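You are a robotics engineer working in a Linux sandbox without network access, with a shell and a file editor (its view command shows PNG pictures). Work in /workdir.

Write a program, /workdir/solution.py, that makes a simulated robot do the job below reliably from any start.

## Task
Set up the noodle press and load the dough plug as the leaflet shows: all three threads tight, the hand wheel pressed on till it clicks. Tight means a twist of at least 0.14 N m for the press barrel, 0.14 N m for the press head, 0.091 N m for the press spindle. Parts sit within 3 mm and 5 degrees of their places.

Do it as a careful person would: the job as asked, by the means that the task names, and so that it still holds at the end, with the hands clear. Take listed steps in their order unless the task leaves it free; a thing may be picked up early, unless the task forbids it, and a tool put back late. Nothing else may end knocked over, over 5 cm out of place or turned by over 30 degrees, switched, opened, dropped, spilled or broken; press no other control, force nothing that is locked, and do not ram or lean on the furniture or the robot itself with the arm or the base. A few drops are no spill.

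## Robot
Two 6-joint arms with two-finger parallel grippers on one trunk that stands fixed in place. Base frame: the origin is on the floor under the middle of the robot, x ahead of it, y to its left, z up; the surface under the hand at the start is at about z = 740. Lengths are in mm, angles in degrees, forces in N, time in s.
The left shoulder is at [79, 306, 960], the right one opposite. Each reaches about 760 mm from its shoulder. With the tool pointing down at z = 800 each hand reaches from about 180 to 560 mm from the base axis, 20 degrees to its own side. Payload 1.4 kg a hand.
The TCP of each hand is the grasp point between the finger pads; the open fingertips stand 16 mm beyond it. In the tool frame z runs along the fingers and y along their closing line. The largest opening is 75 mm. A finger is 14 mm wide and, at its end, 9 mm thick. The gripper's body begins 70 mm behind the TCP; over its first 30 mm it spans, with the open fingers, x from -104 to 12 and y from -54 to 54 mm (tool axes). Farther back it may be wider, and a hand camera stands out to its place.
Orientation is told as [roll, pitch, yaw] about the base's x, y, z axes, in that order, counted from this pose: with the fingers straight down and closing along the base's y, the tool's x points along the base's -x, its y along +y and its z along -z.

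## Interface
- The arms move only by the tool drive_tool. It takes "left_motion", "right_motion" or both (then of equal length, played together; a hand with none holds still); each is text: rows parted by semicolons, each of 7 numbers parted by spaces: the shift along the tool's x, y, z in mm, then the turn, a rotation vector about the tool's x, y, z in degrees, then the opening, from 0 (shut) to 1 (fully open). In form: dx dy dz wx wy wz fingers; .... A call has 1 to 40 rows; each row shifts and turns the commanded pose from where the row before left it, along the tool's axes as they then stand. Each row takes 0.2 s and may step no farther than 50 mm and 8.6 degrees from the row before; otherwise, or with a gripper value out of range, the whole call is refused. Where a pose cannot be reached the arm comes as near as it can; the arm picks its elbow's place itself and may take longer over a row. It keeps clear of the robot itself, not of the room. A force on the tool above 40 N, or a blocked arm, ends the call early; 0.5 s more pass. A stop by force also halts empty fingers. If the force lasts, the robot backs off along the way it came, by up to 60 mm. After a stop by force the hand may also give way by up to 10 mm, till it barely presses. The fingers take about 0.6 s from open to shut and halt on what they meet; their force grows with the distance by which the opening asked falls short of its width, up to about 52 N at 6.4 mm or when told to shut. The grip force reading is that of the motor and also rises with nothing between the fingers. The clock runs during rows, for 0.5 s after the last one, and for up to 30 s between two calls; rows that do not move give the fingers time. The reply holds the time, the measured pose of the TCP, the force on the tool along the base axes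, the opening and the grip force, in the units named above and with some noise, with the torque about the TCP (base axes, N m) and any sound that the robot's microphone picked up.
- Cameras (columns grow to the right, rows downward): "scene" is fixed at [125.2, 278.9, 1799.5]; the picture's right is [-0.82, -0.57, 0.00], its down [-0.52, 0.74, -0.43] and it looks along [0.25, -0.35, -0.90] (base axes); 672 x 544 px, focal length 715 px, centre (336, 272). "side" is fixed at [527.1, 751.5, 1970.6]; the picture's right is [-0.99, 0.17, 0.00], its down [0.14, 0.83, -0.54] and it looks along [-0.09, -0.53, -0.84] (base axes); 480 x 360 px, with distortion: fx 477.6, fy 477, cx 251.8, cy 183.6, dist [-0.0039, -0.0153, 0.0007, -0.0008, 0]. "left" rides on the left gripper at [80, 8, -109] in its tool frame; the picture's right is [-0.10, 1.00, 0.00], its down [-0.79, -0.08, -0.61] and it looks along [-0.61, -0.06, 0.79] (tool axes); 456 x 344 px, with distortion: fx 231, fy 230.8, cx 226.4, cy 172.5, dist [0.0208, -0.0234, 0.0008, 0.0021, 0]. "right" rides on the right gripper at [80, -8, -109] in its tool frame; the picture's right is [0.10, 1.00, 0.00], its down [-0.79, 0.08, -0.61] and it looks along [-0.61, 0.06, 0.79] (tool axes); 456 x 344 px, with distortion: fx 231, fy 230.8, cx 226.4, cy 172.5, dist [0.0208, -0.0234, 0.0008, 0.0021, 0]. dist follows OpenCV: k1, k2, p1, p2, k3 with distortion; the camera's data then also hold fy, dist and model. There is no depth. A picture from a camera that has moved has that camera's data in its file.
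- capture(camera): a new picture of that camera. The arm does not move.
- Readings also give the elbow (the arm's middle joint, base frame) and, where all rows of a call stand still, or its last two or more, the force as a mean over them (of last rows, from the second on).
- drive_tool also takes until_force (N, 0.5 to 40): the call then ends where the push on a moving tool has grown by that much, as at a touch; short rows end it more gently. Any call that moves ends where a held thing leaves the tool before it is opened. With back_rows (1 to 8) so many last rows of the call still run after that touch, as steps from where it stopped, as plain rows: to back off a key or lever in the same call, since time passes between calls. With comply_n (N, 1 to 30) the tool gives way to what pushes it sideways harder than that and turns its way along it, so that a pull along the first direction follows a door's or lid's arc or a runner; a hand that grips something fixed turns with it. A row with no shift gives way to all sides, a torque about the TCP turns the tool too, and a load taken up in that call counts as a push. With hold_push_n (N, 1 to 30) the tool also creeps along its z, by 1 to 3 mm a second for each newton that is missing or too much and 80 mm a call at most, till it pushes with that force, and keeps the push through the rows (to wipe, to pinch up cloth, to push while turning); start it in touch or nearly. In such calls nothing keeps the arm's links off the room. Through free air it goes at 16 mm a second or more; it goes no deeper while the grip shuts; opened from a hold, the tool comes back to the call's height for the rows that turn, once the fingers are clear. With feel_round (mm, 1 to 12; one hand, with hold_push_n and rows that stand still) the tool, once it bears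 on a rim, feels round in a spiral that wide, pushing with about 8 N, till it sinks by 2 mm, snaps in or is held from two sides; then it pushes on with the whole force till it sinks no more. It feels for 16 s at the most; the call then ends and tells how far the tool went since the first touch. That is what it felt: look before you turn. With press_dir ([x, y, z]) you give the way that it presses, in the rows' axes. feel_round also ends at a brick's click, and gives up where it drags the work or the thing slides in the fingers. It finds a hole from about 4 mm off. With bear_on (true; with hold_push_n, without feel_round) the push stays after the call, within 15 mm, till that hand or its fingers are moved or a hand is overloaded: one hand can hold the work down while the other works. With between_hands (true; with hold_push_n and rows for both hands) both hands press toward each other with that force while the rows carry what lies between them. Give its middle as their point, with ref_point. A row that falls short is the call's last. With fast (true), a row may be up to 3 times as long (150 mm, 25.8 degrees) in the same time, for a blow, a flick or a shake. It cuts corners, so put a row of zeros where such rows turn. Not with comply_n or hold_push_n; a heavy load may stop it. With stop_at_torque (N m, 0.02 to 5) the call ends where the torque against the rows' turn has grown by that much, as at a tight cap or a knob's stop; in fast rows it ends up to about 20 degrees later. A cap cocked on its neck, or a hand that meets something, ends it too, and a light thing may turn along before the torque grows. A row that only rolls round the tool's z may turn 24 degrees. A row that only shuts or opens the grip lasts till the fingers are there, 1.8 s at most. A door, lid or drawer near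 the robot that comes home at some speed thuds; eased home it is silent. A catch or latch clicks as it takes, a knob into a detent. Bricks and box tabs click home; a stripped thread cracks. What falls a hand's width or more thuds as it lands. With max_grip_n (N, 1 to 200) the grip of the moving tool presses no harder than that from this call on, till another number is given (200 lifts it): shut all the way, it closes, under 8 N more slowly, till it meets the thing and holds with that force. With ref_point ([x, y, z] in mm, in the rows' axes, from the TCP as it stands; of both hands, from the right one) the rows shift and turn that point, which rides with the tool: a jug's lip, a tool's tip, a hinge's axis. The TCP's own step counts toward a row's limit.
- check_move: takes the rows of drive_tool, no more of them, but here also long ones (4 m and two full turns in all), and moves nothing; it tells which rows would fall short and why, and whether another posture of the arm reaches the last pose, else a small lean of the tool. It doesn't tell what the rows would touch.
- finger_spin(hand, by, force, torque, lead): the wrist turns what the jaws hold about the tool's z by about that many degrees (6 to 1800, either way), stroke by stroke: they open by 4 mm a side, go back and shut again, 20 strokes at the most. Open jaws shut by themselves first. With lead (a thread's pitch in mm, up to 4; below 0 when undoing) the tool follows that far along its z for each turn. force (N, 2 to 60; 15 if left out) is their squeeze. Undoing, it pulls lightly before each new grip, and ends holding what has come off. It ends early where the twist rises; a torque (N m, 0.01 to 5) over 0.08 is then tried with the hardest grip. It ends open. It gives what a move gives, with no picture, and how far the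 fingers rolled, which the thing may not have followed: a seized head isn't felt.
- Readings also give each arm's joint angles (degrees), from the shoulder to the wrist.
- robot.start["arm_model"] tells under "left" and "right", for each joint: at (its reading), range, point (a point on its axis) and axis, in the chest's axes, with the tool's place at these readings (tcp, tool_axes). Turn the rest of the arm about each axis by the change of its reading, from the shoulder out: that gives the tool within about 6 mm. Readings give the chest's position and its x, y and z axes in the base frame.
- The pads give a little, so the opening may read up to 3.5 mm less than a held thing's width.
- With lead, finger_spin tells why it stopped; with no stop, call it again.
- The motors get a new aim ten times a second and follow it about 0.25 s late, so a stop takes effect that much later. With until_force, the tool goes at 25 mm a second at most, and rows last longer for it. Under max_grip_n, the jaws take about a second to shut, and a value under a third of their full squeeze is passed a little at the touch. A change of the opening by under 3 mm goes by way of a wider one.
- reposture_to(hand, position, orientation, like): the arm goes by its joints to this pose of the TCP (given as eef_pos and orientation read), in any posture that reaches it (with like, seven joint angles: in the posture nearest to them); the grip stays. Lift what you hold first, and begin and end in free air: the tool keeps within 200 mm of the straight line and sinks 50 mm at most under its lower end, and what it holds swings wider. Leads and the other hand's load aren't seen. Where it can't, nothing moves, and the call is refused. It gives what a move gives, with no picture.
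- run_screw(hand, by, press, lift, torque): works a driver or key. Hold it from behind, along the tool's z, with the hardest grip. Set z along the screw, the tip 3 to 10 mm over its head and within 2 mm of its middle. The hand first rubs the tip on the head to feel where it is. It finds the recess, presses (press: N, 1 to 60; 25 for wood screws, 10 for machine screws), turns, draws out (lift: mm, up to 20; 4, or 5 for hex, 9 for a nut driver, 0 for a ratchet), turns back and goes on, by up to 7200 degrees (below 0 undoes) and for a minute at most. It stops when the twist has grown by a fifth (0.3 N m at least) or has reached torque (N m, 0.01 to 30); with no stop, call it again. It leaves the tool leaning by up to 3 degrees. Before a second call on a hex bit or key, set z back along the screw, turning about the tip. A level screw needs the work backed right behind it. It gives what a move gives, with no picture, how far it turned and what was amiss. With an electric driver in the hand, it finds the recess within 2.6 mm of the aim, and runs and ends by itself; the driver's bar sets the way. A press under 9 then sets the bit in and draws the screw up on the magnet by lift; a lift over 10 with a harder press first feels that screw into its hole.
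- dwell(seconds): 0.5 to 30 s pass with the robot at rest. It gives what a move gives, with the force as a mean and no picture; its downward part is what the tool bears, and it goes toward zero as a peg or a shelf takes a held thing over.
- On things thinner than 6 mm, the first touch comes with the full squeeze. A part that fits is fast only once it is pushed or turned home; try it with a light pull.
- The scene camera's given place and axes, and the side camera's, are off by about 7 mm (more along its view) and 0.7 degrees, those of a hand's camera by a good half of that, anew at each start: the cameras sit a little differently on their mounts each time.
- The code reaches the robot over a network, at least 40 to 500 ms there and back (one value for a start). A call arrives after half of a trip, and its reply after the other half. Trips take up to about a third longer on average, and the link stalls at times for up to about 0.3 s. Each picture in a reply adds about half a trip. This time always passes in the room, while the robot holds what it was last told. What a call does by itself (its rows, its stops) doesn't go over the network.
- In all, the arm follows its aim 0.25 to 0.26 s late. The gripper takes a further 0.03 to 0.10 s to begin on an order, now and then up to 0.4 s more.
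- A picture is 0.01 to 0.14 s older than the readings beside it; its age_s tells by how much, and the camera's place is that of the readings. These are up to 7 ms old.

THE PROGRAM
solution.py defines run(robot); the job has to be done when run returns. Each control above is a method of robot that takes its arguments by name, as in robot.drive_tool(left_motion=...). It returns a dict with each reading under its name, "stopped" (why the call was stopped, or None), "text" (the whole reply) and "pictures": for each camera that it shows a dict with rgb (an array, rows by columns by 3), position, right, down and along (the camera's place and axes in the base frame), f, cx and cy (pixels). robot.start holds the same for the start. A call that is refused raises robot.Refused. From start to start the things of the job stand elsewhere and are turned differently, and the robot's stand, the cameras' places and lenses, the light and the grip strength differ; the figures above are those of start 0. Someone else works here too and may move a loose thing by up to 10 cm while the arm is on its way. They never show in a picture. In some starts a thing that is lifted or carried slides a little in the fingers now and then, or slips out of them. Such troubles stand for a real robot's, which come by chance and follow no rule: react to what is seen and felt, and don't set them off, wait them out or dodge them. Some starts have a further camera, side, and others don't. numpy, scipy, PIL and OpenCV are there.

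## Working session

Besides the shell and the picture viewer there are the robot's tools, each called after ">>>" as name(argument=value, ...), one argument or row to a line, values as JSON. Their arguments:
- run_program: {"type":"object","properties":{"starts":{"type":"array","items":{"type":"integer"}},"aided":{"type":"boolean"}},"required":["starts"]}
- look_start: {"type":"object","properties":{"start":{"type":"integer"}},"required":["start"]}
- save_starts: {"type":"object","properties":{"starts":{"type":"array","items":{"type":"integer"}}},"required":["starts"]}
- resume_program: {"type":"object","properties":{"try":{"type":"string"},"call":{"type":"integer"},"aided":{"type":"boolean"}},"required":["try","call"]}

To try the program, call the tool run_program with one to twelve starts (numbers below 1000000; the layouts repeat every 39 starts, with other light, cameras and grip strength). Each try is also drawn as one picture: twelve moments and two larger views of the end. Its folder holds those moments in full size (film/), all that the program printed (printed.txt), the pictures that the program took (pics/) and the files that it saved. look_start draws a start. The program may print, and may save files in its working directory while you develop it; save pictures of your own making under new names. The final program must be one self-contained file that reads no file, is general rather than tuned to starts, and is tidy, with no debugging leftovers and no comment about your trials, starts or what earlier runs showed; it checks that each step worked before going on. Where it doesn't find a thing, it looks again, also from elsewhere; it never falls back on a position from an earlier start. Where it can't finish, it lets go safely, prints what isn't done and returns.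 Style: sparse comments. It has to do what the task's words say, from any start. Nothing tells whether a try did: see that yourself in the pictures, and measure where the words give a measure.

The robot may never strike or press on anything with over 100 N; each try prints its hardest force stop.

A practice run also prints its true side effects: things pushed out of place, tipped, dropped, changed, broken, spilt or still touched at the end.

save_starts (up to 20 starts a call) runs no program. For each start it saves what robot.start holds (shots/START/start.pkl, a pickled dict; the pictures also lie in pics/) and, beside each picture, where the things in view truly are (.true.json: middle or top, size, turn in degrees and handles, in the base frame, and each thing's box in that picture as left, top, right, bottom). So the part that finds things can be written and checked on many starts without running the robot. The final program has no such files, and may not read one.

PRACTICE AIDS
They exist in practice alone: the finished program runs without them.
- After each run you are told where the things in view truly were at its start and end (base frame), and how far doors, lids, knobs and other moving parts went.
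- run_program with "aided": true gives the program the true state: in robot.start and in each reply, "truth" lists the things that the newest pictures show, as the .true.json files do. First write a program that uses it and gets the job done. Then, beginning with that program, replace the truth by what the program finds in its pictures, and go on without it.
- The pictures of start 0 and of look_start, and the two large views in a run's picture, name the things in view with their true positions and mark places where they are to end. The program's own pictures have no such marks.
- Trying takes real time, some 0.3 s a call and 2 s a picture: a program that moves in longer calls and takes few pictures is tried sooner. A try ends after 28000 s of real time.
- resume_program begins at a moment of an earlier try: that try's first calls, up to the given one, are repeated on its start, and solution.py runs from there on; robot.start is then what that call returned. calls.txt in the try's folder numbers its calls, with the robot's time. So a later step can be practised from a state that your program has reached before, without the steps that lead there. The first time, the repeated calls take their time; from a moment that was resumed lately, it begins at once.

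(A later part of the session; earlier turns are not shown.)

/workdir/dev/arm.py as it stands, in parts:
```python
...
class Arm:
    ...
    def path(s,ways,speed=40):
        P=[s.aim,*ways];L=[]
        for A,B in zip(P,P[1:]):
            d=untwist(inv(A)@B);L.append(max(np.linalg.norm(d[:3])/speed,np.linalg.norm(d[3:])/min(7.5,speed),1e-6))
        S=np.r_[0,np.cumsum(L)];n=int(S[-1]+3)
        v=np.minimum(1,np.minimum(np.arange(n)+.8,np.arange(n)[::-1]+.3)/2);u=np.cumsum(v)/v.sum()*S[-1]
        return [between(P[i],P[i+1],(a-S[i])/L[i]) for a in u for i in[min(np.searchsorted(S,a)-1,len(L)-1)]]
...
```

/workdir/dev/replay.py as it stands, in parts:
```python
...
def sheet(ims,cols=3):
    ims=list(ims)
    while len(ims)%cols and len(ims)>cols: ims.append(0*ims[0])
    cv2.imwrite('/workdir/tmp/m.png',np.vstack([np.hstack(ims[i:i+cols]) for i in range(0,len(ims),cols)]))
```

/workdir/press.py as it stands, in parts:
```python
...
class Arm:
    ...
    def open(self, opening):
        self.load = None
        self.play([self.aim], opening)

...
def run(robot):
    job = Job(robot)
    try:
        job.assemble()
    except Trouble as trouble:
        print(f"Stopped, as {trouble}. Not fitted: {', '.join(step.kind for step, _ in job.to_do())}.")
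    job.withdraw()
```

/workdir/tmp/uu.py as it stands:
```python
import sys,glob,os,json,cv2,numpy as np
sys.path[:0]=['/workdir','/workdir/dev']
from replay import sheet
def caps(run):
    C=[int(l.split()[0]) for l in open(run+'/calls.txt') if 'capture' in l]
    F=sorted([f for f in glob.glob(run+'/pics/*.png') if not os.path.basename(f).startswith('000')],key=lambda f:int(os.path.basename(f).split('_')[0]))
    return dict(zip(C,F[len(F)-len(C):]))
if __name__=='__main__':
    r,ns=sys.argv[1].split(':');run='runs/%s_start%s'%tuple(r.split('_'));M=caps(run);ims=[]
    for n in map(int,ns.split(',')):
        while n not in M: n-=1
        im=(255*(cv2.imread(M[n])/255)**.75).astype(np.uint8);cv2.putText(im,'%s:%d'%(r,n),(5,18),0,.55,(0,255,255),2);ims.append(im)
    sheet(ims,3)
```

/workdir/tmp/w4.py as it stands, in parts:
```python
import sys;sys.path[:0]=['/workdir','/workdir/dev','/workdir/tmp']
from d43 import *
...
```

View /workdir/runs/054_start248/film.png

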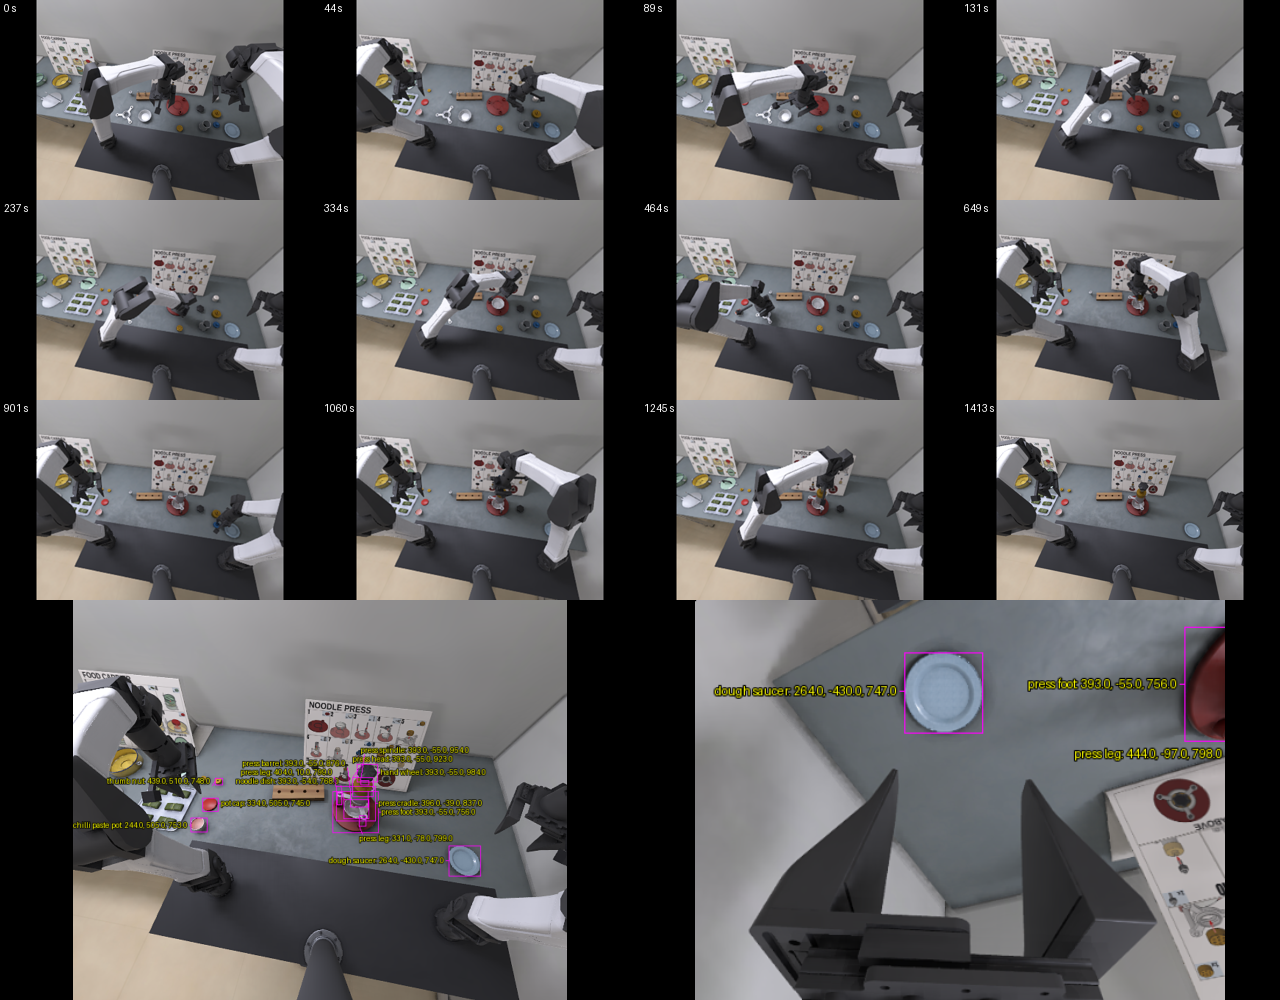

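```bash
cd /workdir; cat > tmp/x1.py <<'E'
import sys;sys.path[:0]=['/workdir','/workdir/dev','/workdir/tmp']
from uu import *
def strip(run,t0,t1,most,name):
    M=caps(run);T={int(l.split()[0]):float(l.split()[1]) for l in open(run+'/calls.txt')}
    ns=[n for n in M if t0<=T[n]<=t1]
    if len(ns)>most: ns=[ns[int(i)] for i in np.linspace(0,len(ns)-1,most)]
    out=[]
    for n in ns:
        im=cv2.resize((255*(cv2.imread(M[n])/255)**.75).astype(np.uint8),None,fx=.5,fy=.5,interpolation=cv2.INTER_AREA);cv2.putText(im,'%s:%d %ds'%(run[-3:],n,T[n]),(3,12),0,.4,(0,255,255),1);out.append(im)
    return out
if __name__=='__main__':
    ims=[]
    for a in sys.argv[1:]:
        s,t0,t1,m=a.split(':');ims+=strip('runs/054_start'+s,float(t0),float(t1),int(m),s)
    sheet(ims,6)
E
for s in 248 251 252; do echo $s $(grep dwell runs/054_start$s/calls.txt); done; python tmp/x1.py 248:780:1060:24 257:780:1010:18
```

```text
248 250 562.1 s dwell
251 462 1062.2 s dwell
252 252 485.1 s dwell
```

View /workdir/tmp/m.png

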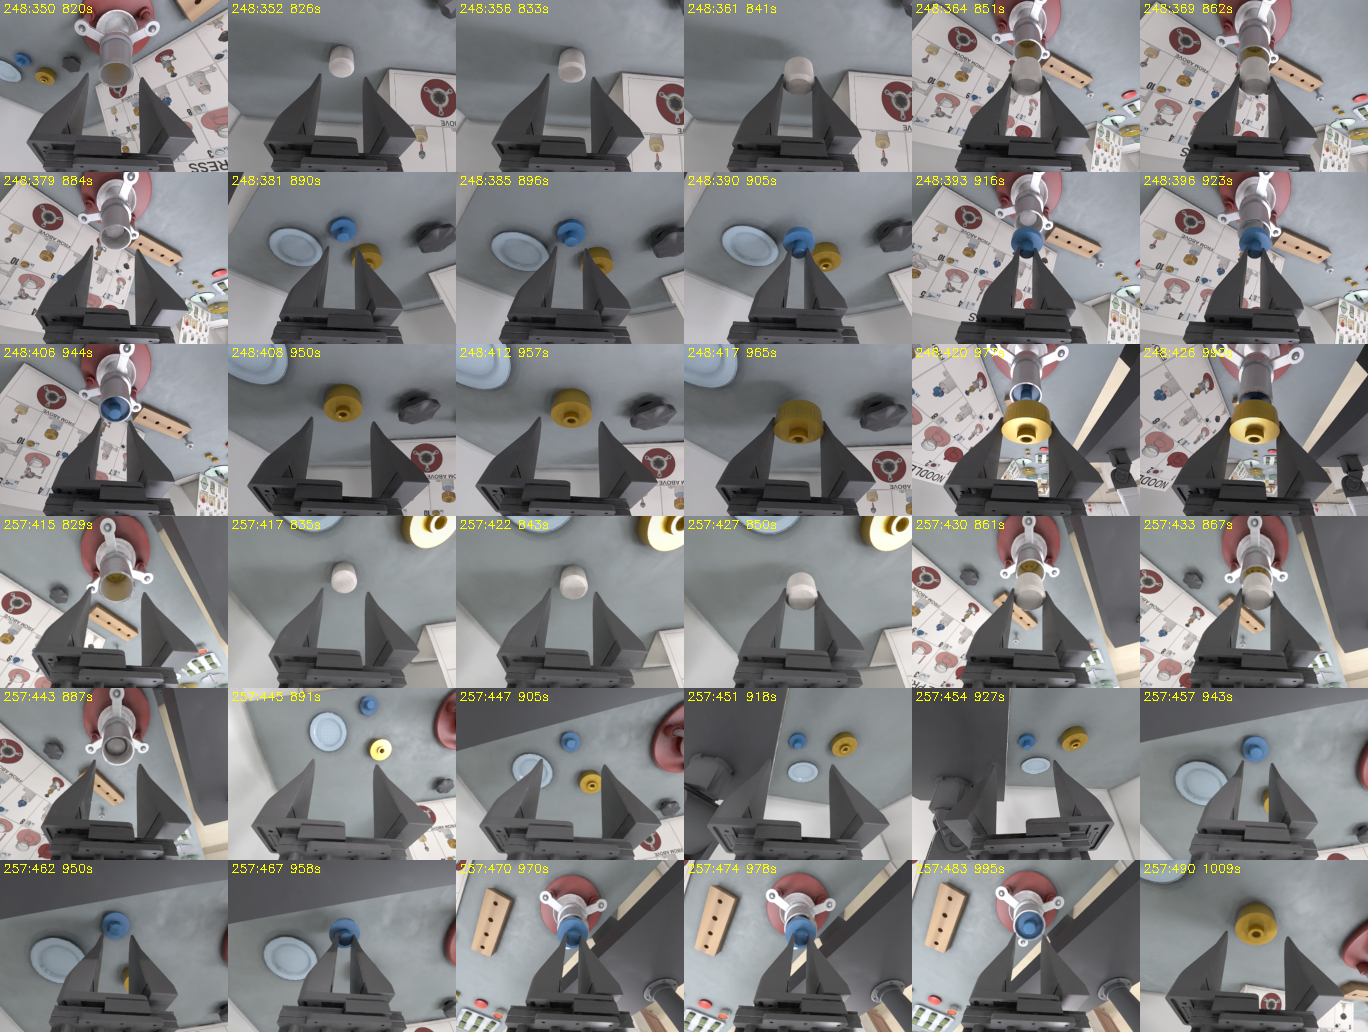

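```bash
cd /workdir; python tmp/x1.py 248:535:600:6 252:460:520:6 251:1020:2330:30; grep -c . runs/054_start251/calls.txt
```

```text
885
```

View /workdir/tmp/m.png

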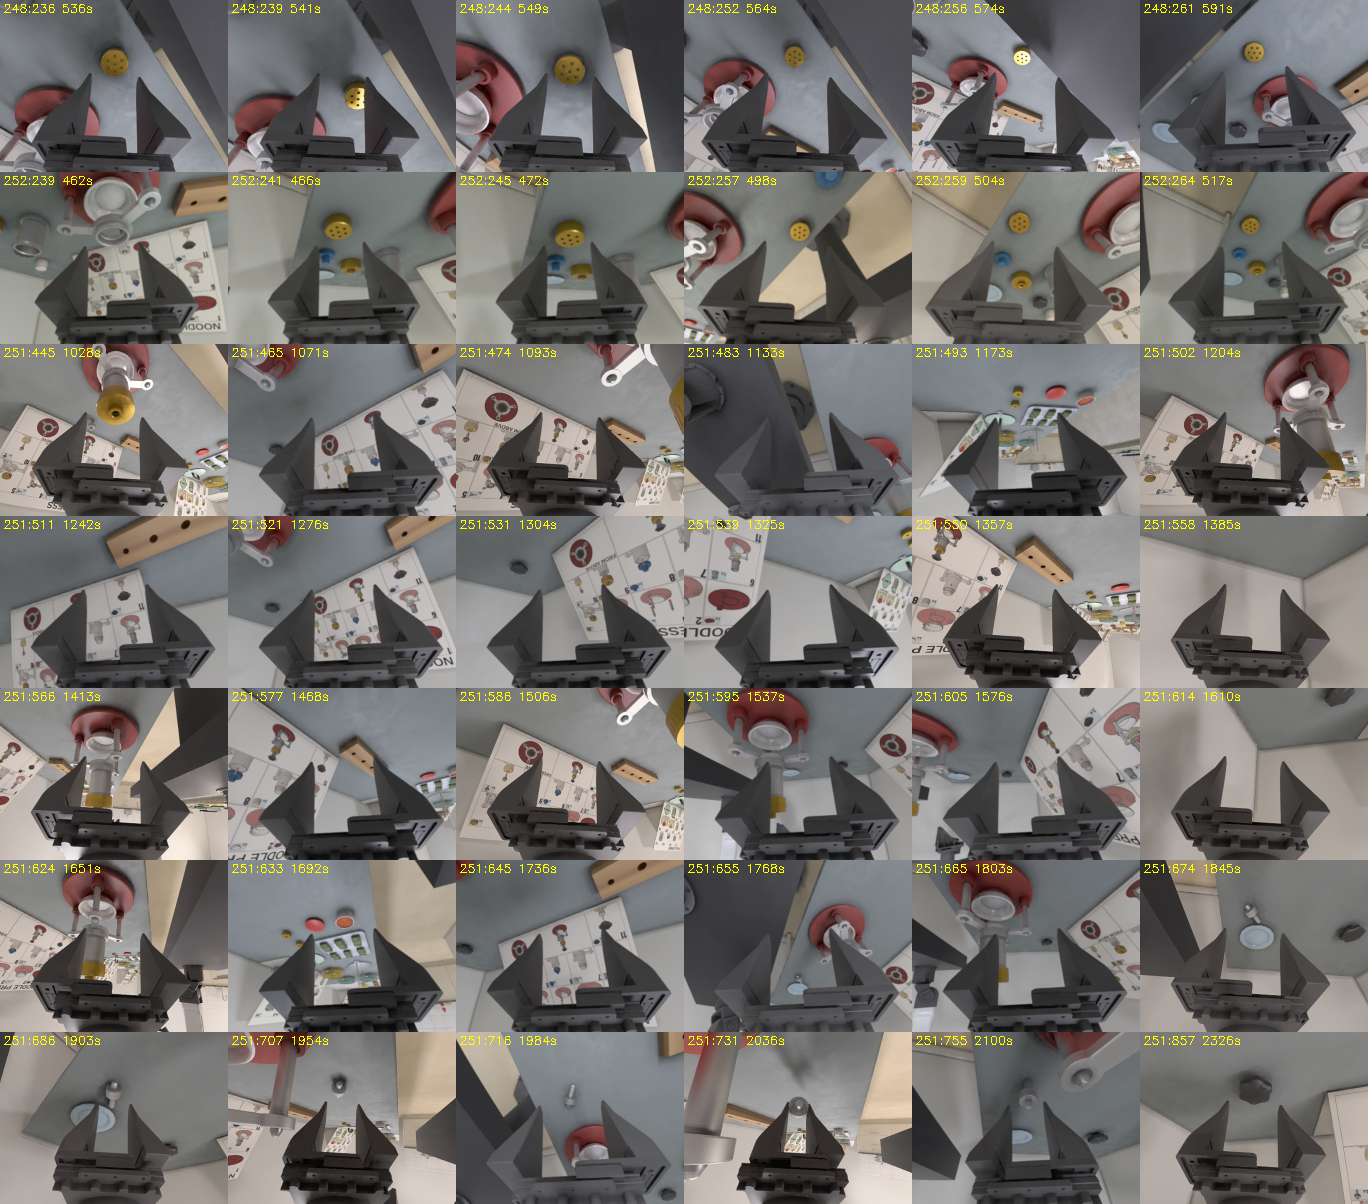

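>>> run_program(
  starts=[258,259,260,261,262,263,264,266,267,268,270,271],
  aided=false,
)

```text
start 258: the program ran to its end; ended at 1222 s after 580 calls; force stops 0; side effects: none; picture: runs/055_start258/film.png
truly, at the start (base frame, mm): press foot middle [423.0, -133.0, 756.0], turned -84.0 degrees; noodle dish middle [397.0, 43.0, 754.0], turned -51.0 degrees; press leg middle [554.0, 225.0, 790.0], turned -90.0 degrees; press leg middle [554.0, 175.0, 790.0], turned -90.0 degrees; press leg middle [554.0, 125.0, 790.0], turned -90.0 degrees; press cradle middle [418.0, 210.0, 748.0], turned 159.0 degrees; noodle die middle [536.0, -308.0, 749.0], turned 0.0 degrees; dough plug middle [305.0, -441.0, 760.0], turned 63.0 degrees; piston middle [333.0, -340.0, 755.0], turned -65.0 degrees; press barrel middle [430.0, -308.0, 778.0], turned 5.0 degrees; press head middle [577.0, -382.0, 757.0], turned -96.0 degrees; press spindle middle [576.0, -52.0, 767.0], turned -139.0 degrees; hand wheel middle [480.0, -401.0, 753.0], turned -91.0 degrees; chilli paste pot middle [344.0, 455.0, 753.0], turned -90.0 degrees; pot cap middle [434.0, 455.0, 745.0], turned -90.0 degrees; steamed leaf parcel middle [339.0, 583.0, 753.0], turned -93.0 degrees
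truly, at the end (base frame, mm): press foot middle [423.0, -133.0, 756.0], turned -84.0 degrees; noodle dish middle [422.0, -132.0, 768.0], turned -6.0 degrees; press leg middle [385.0, -79.0, 799.0], turned -143.0 degrees; press leg middle [396.0, -193.0, 798.0], turned -152.0 degrees; press leg middle [489.0, -126.0, 798.0], turned -140.0 degrees; press cradle middle [417.0, -147.0, 837.0], turned 156.0 degrees; noodle die middle [423.0, -132.0, 846.0], turned 4.0 degrees; dough plug middle [423.0, -133.0, 875.0], turned 116.0 degrees; piston middle [423.0, -132.0, 910.0], turned -33.0 degrees; press barrel middle [423.0, -132.0, 876.0], turned 50.0 degrees; press head middle [423.0, -132.0, 923.0], turned -12.0 degrees; press spindle middle [423.0, -132.0, 954.0], turned -55.0 degrees; hand wheel middle [423.0, -132.0, 984.0], turned -62.0 degrees; chilli paste pot middle [344.0, 455.0, 753.0], turned -90.0 degrees; dough saucer middle [364.0, -480.0, 747.0], turned -90.0 degrees; pot cap middle [434.0, 455.0, 745.0], turned -90.0 degrees

start 259: the program ran to its end; ended at 1590 s after 559 calls; force stops 0; side effects: none; picture: runs/055_start259/film.png
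truly, at the start (base frame, mm): press foot middle [394.0, -226.0, 756.0], turned 78.0 degrees; noodle dish middle [389.0, -25.0, 754.0], turned 163.0 degrees; press leg middle [549.0, 143.0, 790.0], turned -85.0 degrees; press leg middle [553.0, 93.0, 790.0], turned -85.0 degrees; press leg middle [557.0, 43.0, 790.0], turned -85.0 degrees; press cradle middle [391.0, 167.0, 748.0], turned 78.0 degrees; noodle die middle [336.0, -433.0, 749.0], turned -153.0 degrees; dough plug middle [417.0, -612.0, 760.0], turned 137.0 degrees; piston middle [553.0, -405.0, 755.0], turned -171.0 degrees; press barrel middle [466.0, -395.0, 778.0], turned 142.0 degrees; press head middle [579.0, -488.0, 757.0], turned 67.0 degrees; press spindle middle [752.0, 139.0, 767.0], turned -99.0 degrees; hand wheel middle [550.0, -263.0, 753.0], turned -157.0 degrees; chilli paste pot middle [344.0, 405.0, 753.0], turned -90.0 degrees; pot cap middle [434.0, 405.0, 745.0], turned -90.0 degrees; steamed leaf parcel middle [339.0, 533.0, 753.0], turned -93.0 degrees
truly, at the end (base frame, mm): press foot middle [394.0, -226.0, 756.0], turned 78.0 degrees; noodle dish middle [393.0, -226.0, 768.0], turned 91.0 degrees; press leg middle [330.0, -212.0, 798.0], turned -124.0 degrees; press leg middle [438.0, -178.0, 798.0], turned -115.0 degrees; press leg middle [414.0, -289.0, 798.0], turned -102.0 degrees; press cradle middle [379.0, -245.0, 789.0], turned -145.0 degrees; noodle die middle [336.0, -433.0, 749.0], turned -153.0 degrees; dough plug middle [417.0, -612.0, 760.0], turned 137.0 degrees; piston middle [553.0, -405.0, 755.0], turned -171.0 degrees; press barrel middle [466.0, -395.0, 778.0], turned 142.0 degrees; press head middle [579.0, -488.0, 757.0], turned 67.0 degrees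; press spindle middle [752.0, 139.0, 767.0], turned -99.0 degrees; hand wheel middle [550.0, -263.0, 753.0], turned -157.0 degrees; dough saucer middle [364.0, -530.0, 747.0], turned -90.0 degrees; thumb nut middle [539.0, 410.0, 748.0], turned -90.0 degrees; thumb nut middle [539.0, 475.0, 748.0], turned -90.0 degrees
Trying again, as the right arm stopped in row 20 (right hand): the held thing left the tool; the commanded pose is now the measured one.
Trying again, as the cradle has fallen and was not found.
Trying again, as the cradle could not be reached.
Trying again, as the cradle could not be reached.
Trying again, as the cradle could not be reached.
Trying again, as the cradle could not be reached.
Stopped, as the cradle could not be fitted. Not fitted: cradle, die, barrel, plug, piston, head, spindle, wheel.

start 260: the program ran to its end; ended at 1739 s after 771 calls; force stops 0; side effects: none; picture: runs/055_start260/film.png
truly, at the start (base frame, mm): press foot middle [284.0, -39.0, 756.0], turned -92.0 degrees; noodle dish middle [315.0, 148.0, 754.0], turned 85.0 degrees; press leg middle [461.0, 327.0, 790.0], turned -102.0 degrees; press leg middle [450.0, 279.0, 790.0], turned -102.0 degrees; press leg middle [440.0, 230.0, 790.0], turned -102.0 degrees; press cradle middle [283.0, 334.0, 748.0], turned -159.0 degrees; noodle die middle [223.0, -213.0, 749.0], turned 139.0 degrees; dough plug middle [278.0, -543.0, 760.0], turned -80.0 degrees; piston middle [194.0, -323.0, 755.0], turned 153.0 degrees; press barrel middle [313.0, -255.0, 778.0], turned -47.0 degrees; press head middle [517.0, -385.0, 757.0], turned -14.0 degrees; press spindle middle [421.0, -19.0, 767.0], turned -49.0 degrees; hand wheel middle [380.0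, -385.0, 753.0], turned 59.0 degrees; pot cap middle [334.0, 505.0, 745.0], turned -90.0 degrees; chilli paste pot middle [244.0, 505.0, 753.0], turned -90.0 degrees; thumb nut middle [439.0, 510.0, 748.0], turned -90.0 degrees
truly, at the end (base frame, mm): press foot middle [284.0, -39.0, 756.0], turned -92.0 degrees; noodle dish middle [283.0, -39.0, 768.0], turned 71.0 degrees; press leg middle [253.0, 19.0, 799.0], turned -159.0 degrees; press leg middle [249.0, -95.0, 798.0], turned -173.0 degrees; press leg middle [350.0, -41.0, 798.0], turned -158.0 degrees; press cradle middle [275.0, -53.0, 837.0], turned 148.0 degrees; noodle die middle [284.0, -39.0, 846.0], turned 159.0 degrees; dough plug middle [283.0, -41.0, 875.0], turned -46.0 degrees; piston middle [283.0, -40.0, 910.0], turned -135.0 degrees; press barrel middle [284.0, -39.0, 876.0], turned -157.0 degrees; press head middle [284.0, -39.0, 923.0], turned 53.0 degrees; press spindle middle [284.0, -39.0, 954.0], turned 5.0 degrees; hand wheel middle [284.0, -39.0, 984.0], turned 137.0 degrees; dough saucer middle [264.0, -430.0, 747.0], turned -90.0 degrees; chilli paste pot middle [244.0, 505.0, 753.0], turned -90.0 degrees; pot cap middle [334.0, 505.0, 745.0], turned -90.0 degrees
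Trying again, as the right arm stopped in row 12 (right hand): the held thing left the tool; the commanded pose is now the measured one.
Trying again, as the piston did not go in.

start 261: the program ran to its end; ended at 1340 s after 556 calls; force stops 0; side effects: none; picture: runs/055_start261/film.png
truly, at the start (base frame, mm): press foot middle [294.0, -118.0, 756.0], turned -105.0 degrees; noodle dish middle [299.0, 65.0, 754.0], turned -107.0 degrees; press leg middle [460.0, 181.0, 790.0], turned -88.0 degrees; press leg middle [461.0, 131.0, 790.0], turned -88.0 degrees; press leg middle [463.0, 81.0, 790.0], turned -88.0 degrees; press cradle middle [267.0, 262.0, 748.0], turned -81.0 degrees; noodle die middle [208.0, -361.0, 749.0], turned -82.0 degrees; dough plug middle [367.0, -410.0, 760.0], turned -49.0 degrees; piston middle [459.0, -90.0, 755.0], turned 102.0 degrees; press barrel middle [470.0, -171.0, 778.0], turned 179.0 degrees; press head middle [307.0, -329.0, 757.0], turned -94.0 degrees; press spindle middle [409.0, 304.0, 767.0], turned 105.0 degrees; hand wheel middle [476.0, -258.0, 753.0], turned -162.0 degrees; pot cap middle [334.0, 455.0, 745.0], turned -90.0 degrees; chilli paste pot middle [244.0, 455.0, 753.0], turned -90.0 degrees; thumb nut middle [439.0, 460.0, 748.0], turned -90.0 degrees
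truly, at the end (base frame, mm): press foot middle [294.0, -118.0, 756.0], turned -105.0 degrees; noodle dish middle [293.0, -116.0, 768.0], turned -131.0 degrees; press leg middle [276.0, -54.0, 798.0], turned -148.0 degrees; press leg middle [247.0, -165.0, 798.0], turned -167.0 degrees; press leg middle [358.0, -134.0, 798.0], turned -91.0 degrees; press cradle middle [310.0, -122.0, 837.0], turned -105.0 degrees; noodle die middle [294.0, -117.0, 846.0], turned -18.0 degrees; dough plug middle [295.0, -117.0, 875.0], turned 0.0 degrees; piston middle [294.0, -118.0, 910.0], turned 108.0 degrees; press barrel middle [294.0, -118.0, 876.0], turned 174.0 degrees; press head middle [294.0, -118.0, 923.0], turned -44.0 degrees; press spindle middle [294.0, -118.0, 954.0], turned 88.0 degrees; hand wheel middle [294.0, -118.0, 984.0], turned -116.0 degrees; chilli paste pot middle [244.0, 455.0, 753.0], turned -90.0 degrees; dough saucer middle [264.0, -480.0, 747.0], turned -90.0 degrees; pot cap middle [334.0, 455.0, 745.0], turned -90.0 degrees

start 262: the program ran to its end; ended at 1196 s after 569 calls; force stops 0; side effects: none; picture: runs/055_start262/film.png
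truly, at the start (base frame, mm): press foot middle [332.0, -39.0, 756.0], turned -93.0 degrees; noodle dish middle [333.0, 153.0, 754.0], turned 56.0 degrees; press leg middle [517.0, 335.0, 790.0], turned -94.0 degrees; press leg middle [514.0, 285.0, 790.0], turned -94.0 degrees; press leg middle [510.0, 235.0, 790.0], turned -94.0 degrees; press cradle middle [346.0, 415.0, 748.0], turned -174.0 degrees; noodle die middle [277.0, -272.0, 749.0], turned -154.0 degrees; dough plug middle [264.0, -463.0, 760.0], turned 69.0 degrees; piston middle [441.0, -306.0, 755.0], turned -22.0 degrees; press barrel middle [494.0, -115.0, 778.0], turned -55.0 degrees; press head middle [460.0, -389.0, 757.0], turned -88.0 degrees; press spindle middle [491.0, 435.0, 767.0], turned -12.0 degrees; hand wheel middle [481.0, 57.0, 753.0], turned -70.0 degrees; chilli paste pot middle [294.0, 555.0, 753.0], turned -90.0 degrees; pot cap middle [384.0, 555.0, 745.0], turned -90.0 degrees; steamed leaf parcel middle [289.0, 683.0, 753.0], turned -93.0 degrees
truly, at the end (base frame, mm): press foot middle [332.0, -39.0, 756.0], turned -93.0 degrees; noodle dish middle [330.0, -39.0, 768.0], turned 52.0 degrees; press leg middle [302.0, 19.0, 798.0], turned -137.0 degrees; press leg middle [296.0, -95.0, 798.0], turned -160.0 degrees; press leg middle [398.0, -43.0, 798.0], turned -136.0 degrees; press cradle middle [323.0, -53.0, 837.0], turned 147.0 degrees; noodle die middle [332.0, -40.0, 846.0], turned -126.0 degrees; dough plug middle [334.0, -38.0, 875.0], turned 80.0 degrees; press barrel middle [332.0, -39.0, 876.0], turned -49.0 degrees; press head middle [332.0, -39.0, 923.0], turned -28.0 degrees; press spindle middle [332.0, -39.0, 954.0], turned -34.0 degrees; hand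 wheel middle [332.0, -39.0, 984.0], turned -80.0 degrees; dough saucer middle [314.0, -380.0, 747.0], turned -90.0 degrees; chilli paste pot middle [294.0, 555.0, 753.0], turned -90.0 degrees; pot cap middle [384.0, 555.0, 745.0], turned -90.0 degrees; thumb nut middle [489.0, 560.0, 748.0], turned -90.0 degrees

start 263: the program ran to its end; ended at 1282 s after 601 calls; force stops 0; side effects: none; picture: runs/055_start263/film.png
truly, at the start (base frame, mm): press foot middle [399.0, 33.0, 756.0], turned -89.0 degrees; noodle dish middle [412.0, 225.0, 754.0], turned -145.0 degrees; press leg middle [554.0, 375.0, 790.0], turned -90.0 degrees; press leg middle [554.0, 325.0, 790.0], turned -90.0 degrees; press leg middle [554.0, 275.0, 790.0], turned -90.0 degrees; press cradle middle [404.0, 388.0, 748.0], turned 104.0 degrees; noodle die middle [397.0, -233.0, 749.0], turned -176.0 degrees; dough plug middle [345.0, -125.0, 760.0], turned 74.0 degrees; piston middle [577.0, 5.0, 755.0], turned 87.0 degrees; press barrel middle [542.0, 86.0, 778.0], turned 156.0 degrees; press head middle [562.0, -230.0, 757.0], turned 126.0 degrees; press spindle middle [608.0, 232.0, 767.0], turned -114.0 degrees; hand wheel middle [491.0, -133.0, 753.0], turned 103.0 degrees; pin rack middle [554.0, 300.0, 753.0], turned -90.0 degrees; dough saucer middle [364.0, -330.0, 747.0], turned -90.0 degrees; leaflet middle [738.0, 50.0, 873.0], turned -90.0 degrees
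truly, at the end (base frame, mm): press foot middle [399.0, 33.0, 756.0], turned -89.0 degrees; noodle dish middle [398.0, 34.0, 768.0], turned -155.0 degrees; press leg middle [365.0, 89.0, 798.0], turned -139.0 degrees; press leg middle [368.0, -25.0, 798.0], turned -142.0 degrees; press leg middle [465.0, 34.0, 798.0], turned -111.0 degrees; press cradle middle [391.0, 47.0, 837.0], turned 31.0 degrees; noodle die middle [399.0, 33.0, 846.0], turned -149.0 degrees; dough plug middle [399.0, 35.0, 875.0], turned 88.0 degrees; press barrel middle [399.0, 33.0, 876.0], turned 164.0 degrees; press head middle [399.0, 33.0, 923.0], turned -159.0 degrees; press spindle middle [399.0, 33.0, 954.0], turned -98.0 degrees; hand wheel middle [399.0, 33.0, 984.0], turned 132.0 degrees; dough saucer middle [364.0, -330.0, 747.0], turned -90.0 degrees; chilli paste pot middle [344.0, 605.0, 753.0], turned -90.0 degrees; pot cap middle [434.0, 605.0, 745.0], turned -90.0 degrees; pin rack middle [553.0, 300.0, 753.0], turned -90.0 degrees

start 264: the program ran to its end; ended at 1136 s after 544 calls; force stops 0; side effects: none; picture: runs/055_start264/film.png
truly, at the start (base frame, mm): press foot middle [292.0, -49.0, 756.0], turned -91.0 degrees; noodle dish middle [312.0, 198.0, 754.0], turned -89.0 degrees; press leg middle [441.0, 347.0, 790.0], turned -86.0 degrees; press leg middle [445.0, 298.0, 790.0], turned -86.0 degrees; press leg middle [449.0, 248.0, 790.0], turned -86.0 degrees; press cradle middle [300.0, 357.0, 748.0], turned -166.0 degrees; noodle die middle [400.0, -246.0, 749.0], turned 168.0 degrees; dough plug middle [298.0, -472.0, 760.0], turned 113.0 degrees; piston middle [451.0, -101.0, 755.0], turned 56.0 degrees; press barrel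 middle [335.0, 89.0, 778.0], turned -96.0 degrees; press head middle [449.0, -330.0, 757.0], turned -57.0 degrees; press spindle middle [453.0, 42.0, 767.0], turned -6.0 degrees; hand wheel middle [274.0, -255.0, 753.0], turned 11.0 degrees; pin rack middle [447.0, 273.0, 753.0], turned -86.0 degrees; leaflet middle [634.0, -17.0, 873.0], turned -92.0 degrees; dough saucer middle [264.0, -380.0, 747.0], turned -90.0 degrees
truly, at the end (base frame, mm): press foot middle [292.0, -49.0, 756.0], turned -91.0 degrees; noodle dish middle [290.0, -49.0, 768.0], turned -134.0 degrees; press leg middle [261.0, 10.0, 799.0], turned -154.0 degrees; press leg middle [257.0, -104.0, 799.0], turned -140.0 degrees; press leg middle [358.0, -50.0, 798.0], turned -145.0 degrees; press cradle middle [283.0, -62.0, 837.0], turned 148.0 degrees; noodle die middle [292.0, -48.0, 846.0], turned -156.0 degrees; dough plug middle [294.0, -46.0, 875.0], turned 163.0 degrees; piston middle [292.0, -47.0, 910.0], turned 75.0 degrees; press barrel middle [292.0, -48.0, 876.0], turned -99.0 degrees; press head middle [292.0, -48.0, 923.0], turned 2.0 degrees; press spindle middle [292.0, -48.0, 954.0], turned 14.0 degrees; hand wheel middle [292.0, -48.0, 984.0], turned -42.0 degrees; dough saucer middle [264.0, -380.0, 747.0], turned -90.0 degrees; chilli paste pot middle [244.0, 555.0, 753.0], turned -90.0 degrees; pot cap middle [334.0, 555.0, 745.0], turned -90.0 degrees

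start 266: the program ran to its end; ended at 1156 s after 521 calls; force stops 0; side effects: none; picture: runs/055_start266/film.png
truly, at the start (base frame, mm): press foot middle [304.0, -180.0, 756.0], turned -98.0 degrees; noodle dish middle [241.0, 8.0, 754.0], turned -89.0 degrees; press leg middle [464.0, 221.0, 790.0], turned -105.0 degrees; press leg middle [451.0, 173.0, 790.0], turned -105.0 degrees; press leg middle [438.0, 124.0, 790.0], turned -105.0 degrees; press cradle middle [273.0, 167.0, 748.0], turned 91.0 degrees; noodle die middle [406.0, -520.0, 749.0], turned -163.0 degrees; dough plug middle [218.0, -321.0, 760.0], turned -158.0 degrees; piston middle [461.0, -395.0, 755.0], turned 153.0 degrees; press barrel middle [374.0, -331.0, 778.0], turned -69.0 degrees; press head middle [479.0, -142.0, 757.0], turned -165.0 degrees; press spindle middle [430.0, -48.0, 767.0], turned 97.0 degrees; hand wheel middle [465.0, -267.0, 753.0], turned 134.0 degrees; pot cap middle [334.0, 405.0, 745.0], turned -90.0 degrees; chilli paste pot middle [244.0, 405.0, 753.0], turned -90.0 degrees; thumb nut middle [439.0, 410.0, 748.0], turned -90.0 degrees
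truly, at the end (base frame, mm): press foot middle [304.0, -180.0, 756.0], turned -98.0 degrees; noodle dish middle [303.0, -179.0, 768.0], turned -37.0 degrees; press leg middle [279.0, -119.0, 799.0], turned -163.0 degrees; press leg middle [263.0, -232.0, 799.0], turned -169.0 degrees; press leg middle [369.0, -189.0, 798.0], turned -148.0 degrees; press cradle middle [297.0, -165.0, 837.0], turned 22.0 degrees; noodle die middle [303.0, -180.0, 846.0], turned -142.0 degrees; dough plug middle [303.0, -180.0, 875.0], turned -75.0 degrees; piston middle [303.0, -180.0, 910.0], turned -177.0 degrees; press barrel middle [303.0, -180.0, 876.0], turned -48.0 degrees; press head middle [303.0, -180.0, 923.0], turned -161.0 degrees; press spindle middle [303.0, -180.0, 954.0], turned 156.0 degrees; hand wheel middle [303.0, -180.0, 984.0], turned 170.0 degrees; chilli paste pot middle [244.0, 405.0, 753.0], turned -90.0 degrees; pot cap middle [334.0, 405.0, 745.0], turned -90.0 degrees; dough saucer middle [264.0, -530.0, 747.0], turned -90.0 degrees

start 267: the program ran to its end; ended at 1457 s after 607 calls; force stops 0; side effects: none; picture: runs/055_start267/film.png
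truly, at the start (base frame, mm): press foot middle [380.0, -11.0, 756.0], turned -97.0 degrees; noodle dish middle [358.0, 155.0, 754.0], turned 18.0 degrees; press leg middle [477.0, 361.0, 790.0], turned -94.0 degrees; press leg middle [473.0, 312.0, 790.0], turned -94.0 degrees; press leg middle [469.0, 262.0, 790.0], turned -94.0 degrees; press cradle middle [290.0, 378.0, 748.0], turned 66.0 degrees; noodle die middle [213.0, 142.0, 749.0], turned 46.0 degrees; dough plug middle [389.0, -307.0, 760.0], turned 17.0 degrees; piston middle [212.0, -32.0, 755.0], turned 3.0 degrees; press barrel middle [264.0, -192.0, 778.0], turned -171.0 degrees; press head middle [219.0, -108.0, 757.0], turned -92.0 degrees; press spindle middle [404.0, 359.0, 767.0], turned 93.0 degrees; hand wheel middle [518.0, -231.0, 753.0], turned -50.0 degrees; dough saucer middle [264.0, -330.0, 747.0], turned -90.0 degrees; pin rack middle [471.0, 287.0, 753.0], turned -94.0 degrees; leaflet middle [638.0, 50.0, 873.0], turned -90.0 degrees
truly, at the end (base frame, mm): press foot middle [380.0, -11.0, 756.0], turned -97.0 degrees; noodle dish middle [380.0, -11.0, 768.0], turned 21.0 degrees; press leg middle [354.0, 50.0, 798.0], turned -147.0 degrees; press leg middle [341.0, -64.0, 798.0], turned -146.0 degrees; press leg middle [445.0, -19.0, 799.0], turned -125.0 degrees; press cradle middle [373.0, 4.0, 837.0], turned 23.0 degrees; noodle die middle [380.0, -11.0, 846.0], turned 131.0 degrees; dough plug middle [378.0, -12.0, 875.0], turned 67.0 degrees; piston middle [380.0, -12.0, 910.0], turned 112.0 degrees; press barrel middle [380.0, -11.0, 876.0], turned -177.0 degrees; press head middle [380.0, -11.0, 923.0], turned -118.0 degrees; press spindle middle [380.0, -11.0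, 954.0], turned 96.0 degrees; hand wheel middle [380.0, -11.0, 984.0], turned -40.0 degrees; dough saucer middle [264.0, -330.0, 747.0], turned -90.0 degrees; chilli paste pot middle [244.0, 605.0, 753.0], turned -90.0 degrees; pot cap middle [334.0, 605.0, 745.0], turned -90.0 degrees

start 268: the program ran to its end; ended at 1124 s after 545 calls; force stops 0; side effects: none; picture: runs/055_start268/film.png
truly, at the start (base frame, mm): press foot middle [354.0, -131.0, 756.0], turned -80.0 degrees; noodle dish middle [465.0, 65.0, 754.0], turned 159.0 degrees; press leg middle [571.0, 183.0, 790.0], turned -86.0 degrees; press leg middle [575.0, 133.0, 790.0], turned -86.0 degrees; press leg middle [578.0, 84.0, 790.0], turned -86.0 degrees; press cradle middle [448.0, 231.0, 748.0], turned 91.0 degrees; noodle die middle [505.0, -369.0, 749.0], turned 45.0 degrees; dough plug middle [507.0, -455.0, 760.0], turned 125.0 degrees; piston middle [301.0, -322.0, 755.0], turned -159.0 degrees; press barrel middle [385.0, -335.0, 778.0], turned -113.0 degrees; press head middle [591.0, -403.0, 757.0], turned -68.0 degrees; press spindle middle [353.0, 87.0, 767.0], turned 81.0 degrees; hand wheel middle [585.0, -109.0, 753.0], turned -76.0 degrees; chilli paste pot middle [344.0, 455.0, 753.0], turned -90.0 degrees; pot cap middle [434.0, 455.0, 745.0], turned -90.0 degrees; steamed leaf parcel middle [339.0, 583.0, 753.0], turned -93.0 degrees
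truly, at the end (base frame, mm): press foot middle [354.0, -131.0, 756.0], turned -80.0 degrees; noodle dish middle [353.0, -130.0, 768.0], turned 131.0 degrees; press leg middle [311.0, -81.0, 798.0], turned -130.0 degrees; press leg middle [419.0, -119.0, 798.0], turned -153.0 degrees; press leg middle [332.0, -194.0, 798.0], turned -156.0 degrees; press cradle middle [343.0, -119.0, 837.0], turned 40.0 degrees; noodle die middle [354.0, -131.0, 846.0], turned 86.0 degrees; dough plug middle [352.0, -133.0, 875.0], turned 142.0 degrees; piston middle [352.0, -132.0, 910.0], turned -112.0 degrees; press barrel middle [353.0, -131.0, 876.0], turned -73.0 degrees; press head middle [353.0, -131.0, 923.0], turned -1.0 degrees; press spindle middle [353.0, -131.0, 954.0], turned 117.0 degrees; hand wheel middle [353.0, -131.0, 984.0], turned -57.0 degrees; chilli paste pot middle [344.0, 455.0, 753.0], turned -90.0 degrees; dough saucer middle [364.0, -480.0, 747.0], turned -90.0 degrees; pot cap middle [434.0, 455.0, 745.0], turned -90.0 degrees

start 270: the program ran to its end; ended at 1272 s after 554 calls; force stops 0; side effects: none; picture: runs/055_start270/film.png
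truly, at the start (base frame, mm): press foot middle [296.0, -84.0, 756.0], turned -86.0 degrees; noodle dish middle [310.0, 92.0, 754.0], turned -165.0 degrees; press leg middle [461.0, 300.0, 790.0], turned -94.0 degrees; press leg middle [458.0, 250.0, 790.0], turned -94.0 degrees; press leg middle [454.0, 200.0, 790.0], turned -94.0 degrees; press cradle middle [268.0, 275.0, 748.0], turned 68.0 degrees; noodle die middle [488.0, -104.0, 749.0], turned -34.0 degrees; dough plug middle [360.0, -355.0, 760.0], turned -68.0 degrees; piston middle [263.0, -238.0, 755.0], turned -106.0 degrees; press barrel middle [454.0, -228.0, 778.0], turned 9.0 degrees; press head middle [356.0, -238.0, 757.0], turned -29.0 degrees; press spindle middle [478.0, 4.0, 767.0], turned -104.0 degrees; hand wheel middle [252.0, -319.0, 753.0], turned -147.0 degrees; pin rack middle [456.0, 225.0, 753.0], turned -94.0 degrees; dough saucer middle [264.0, -430.0, 747.0], turned -90.0 degrees; leaflet middle [644.0, -129.0, 873.0], turned -89.0 degrees
truly, at the end (base frame, mm): press foot middle [296.0, -84.0, 756.0], turned -86.0 degrees; noodle dish middle [296.0, -82.0, 768.0], turned 121.0 degrees; press leg middle [259.0, -29.0, 798.0], turned -152.0 degrees; press leg middle [362.0, -79.0, 798.0], turned -148.0 degrees; press leg middle [267.0, -143.0, 799.0], turned -159.0 degrees; press cradle middle [287.0, -70.0, 837.0], turned 34.0 degrees; noodle die middle [295.0, -84.0, 846.0], turned -12.0 degrees; dough plug middle [294.0, -85.0, 875.0], turned -17.0 degrees; piston middle [296.0, -84.0, 910.0], turned -22.0 degrees; press barrel middle [296.0, -84.0, 876.0], turned 33.0 degrees; press head middle [296.0, -84.0, 923.0], turned -19.0 degrees; press spindle middle [296.0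, -84.0, 954.0], turned -19.0 degrees; hand wheel middle [296.0, -84.0, 984.0], turned -173.0 degrees; dough saucer middle [264.0, -430.0, 747.0], turned -90.0 degrees; chilli paste pot middle [244.0, 505.0, 753.0], turned -90.0 degrees; pot cap middle [334.0, 505.0, 745.0], turned -90.0 degrees

start 271: the program ran to its end; ended at 1308 s after 610 calls; force stops 0; side effects: none; picture: runs/055_start271/film.png
truly, at the start (base frame, mm): press foot middle [415.0, 49.0, 756.0], turned -87.0 degrees; noodle dish middle [361.0, 219.0, 754.0], turned -101.0 degrees; press leg middle [581.0, 387.0, 790.0], turned -98.0 degrees; press leg middle [573.0, 338.0, 790.0], turned -98.0 degrees; press leg middle [566.0, 289.0, 790.0], turned -98.0 degrees; press cradle middle [371.0, 399.0, 748.0], turned 114.0 degrees; noodle die middle [369.0, -106.0, 749.0], turned 9.0 degrees; dough plug middle [357.0, -203.0, 760.0], turned 163.0 degrees; piston middle [562.0, 58.0, 755.0], turned -120.0 degrees; press barrel middle [452.0, -113.0, 778.0], turned 86.0 degrees; press head middle [484.0, -282.0, 757.0], turned -125.0 degrees; press spindle middle [613.0, 334.0, 767.0], turned 118.0 degrees; hand wheel middle [543.0, -163.0, 753.0], turned -50.0 degrees; chilli paste pot middle [344.0, 605.0, 753.0], turned -90.0 degrees; dough saucer middle [364.0, -330.0, 747.0], turned -90.0 degrees; pot cap middle [434.0, 605.0, 745.0], turned -90.0 degrees
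truly, at the end (base frame, mm): press foot middle [415.0, 49.0, 756.0], turned -87.0 degrees; noodle dish middle [415.0, 51.0, 768.0], turned -68.0 degrees; press leg middle [379.0, 105.0, 798.0], turned -140.0 degrees; press leg middle [385.0, -9.0, 799.0], turned -136.0 degrees; press leg middle [481.0, 53.0, 798.0], turned -143.0 degrees; press cradle middle [406.0, 63.0, 837.0], turned 33.0 degrees; noodle die middle [416.0, 49.0, 846.0], turned 122.0 degrees; dough plug middle [414.0, 47.0, 875.0], turned -168.0 degrees; piston middle [415.0, 50.0, 910.0], turned -121.0 degrees; press barrel middle [415.0, 49.0, 876.0], turned 119.0 degrees; press head middle [415.0, 49.0, 923.0], turned -26.0 degrees; press spindle middle [415.0, 49.0, 954.0], turned 140.0 degrees; hand wheel middle [415.0, 49.0, 984.0], turned -44.0 degrees; dough saucer middle [364.0, -330.0, 747.0], turned -90.0 degrees; chilli paste pot middle [344.0, 605.0, 753.0], turned -90.0 degrees; pot cap middle [434.0, 605.0, 745.0], turned -90.0 degrees
```

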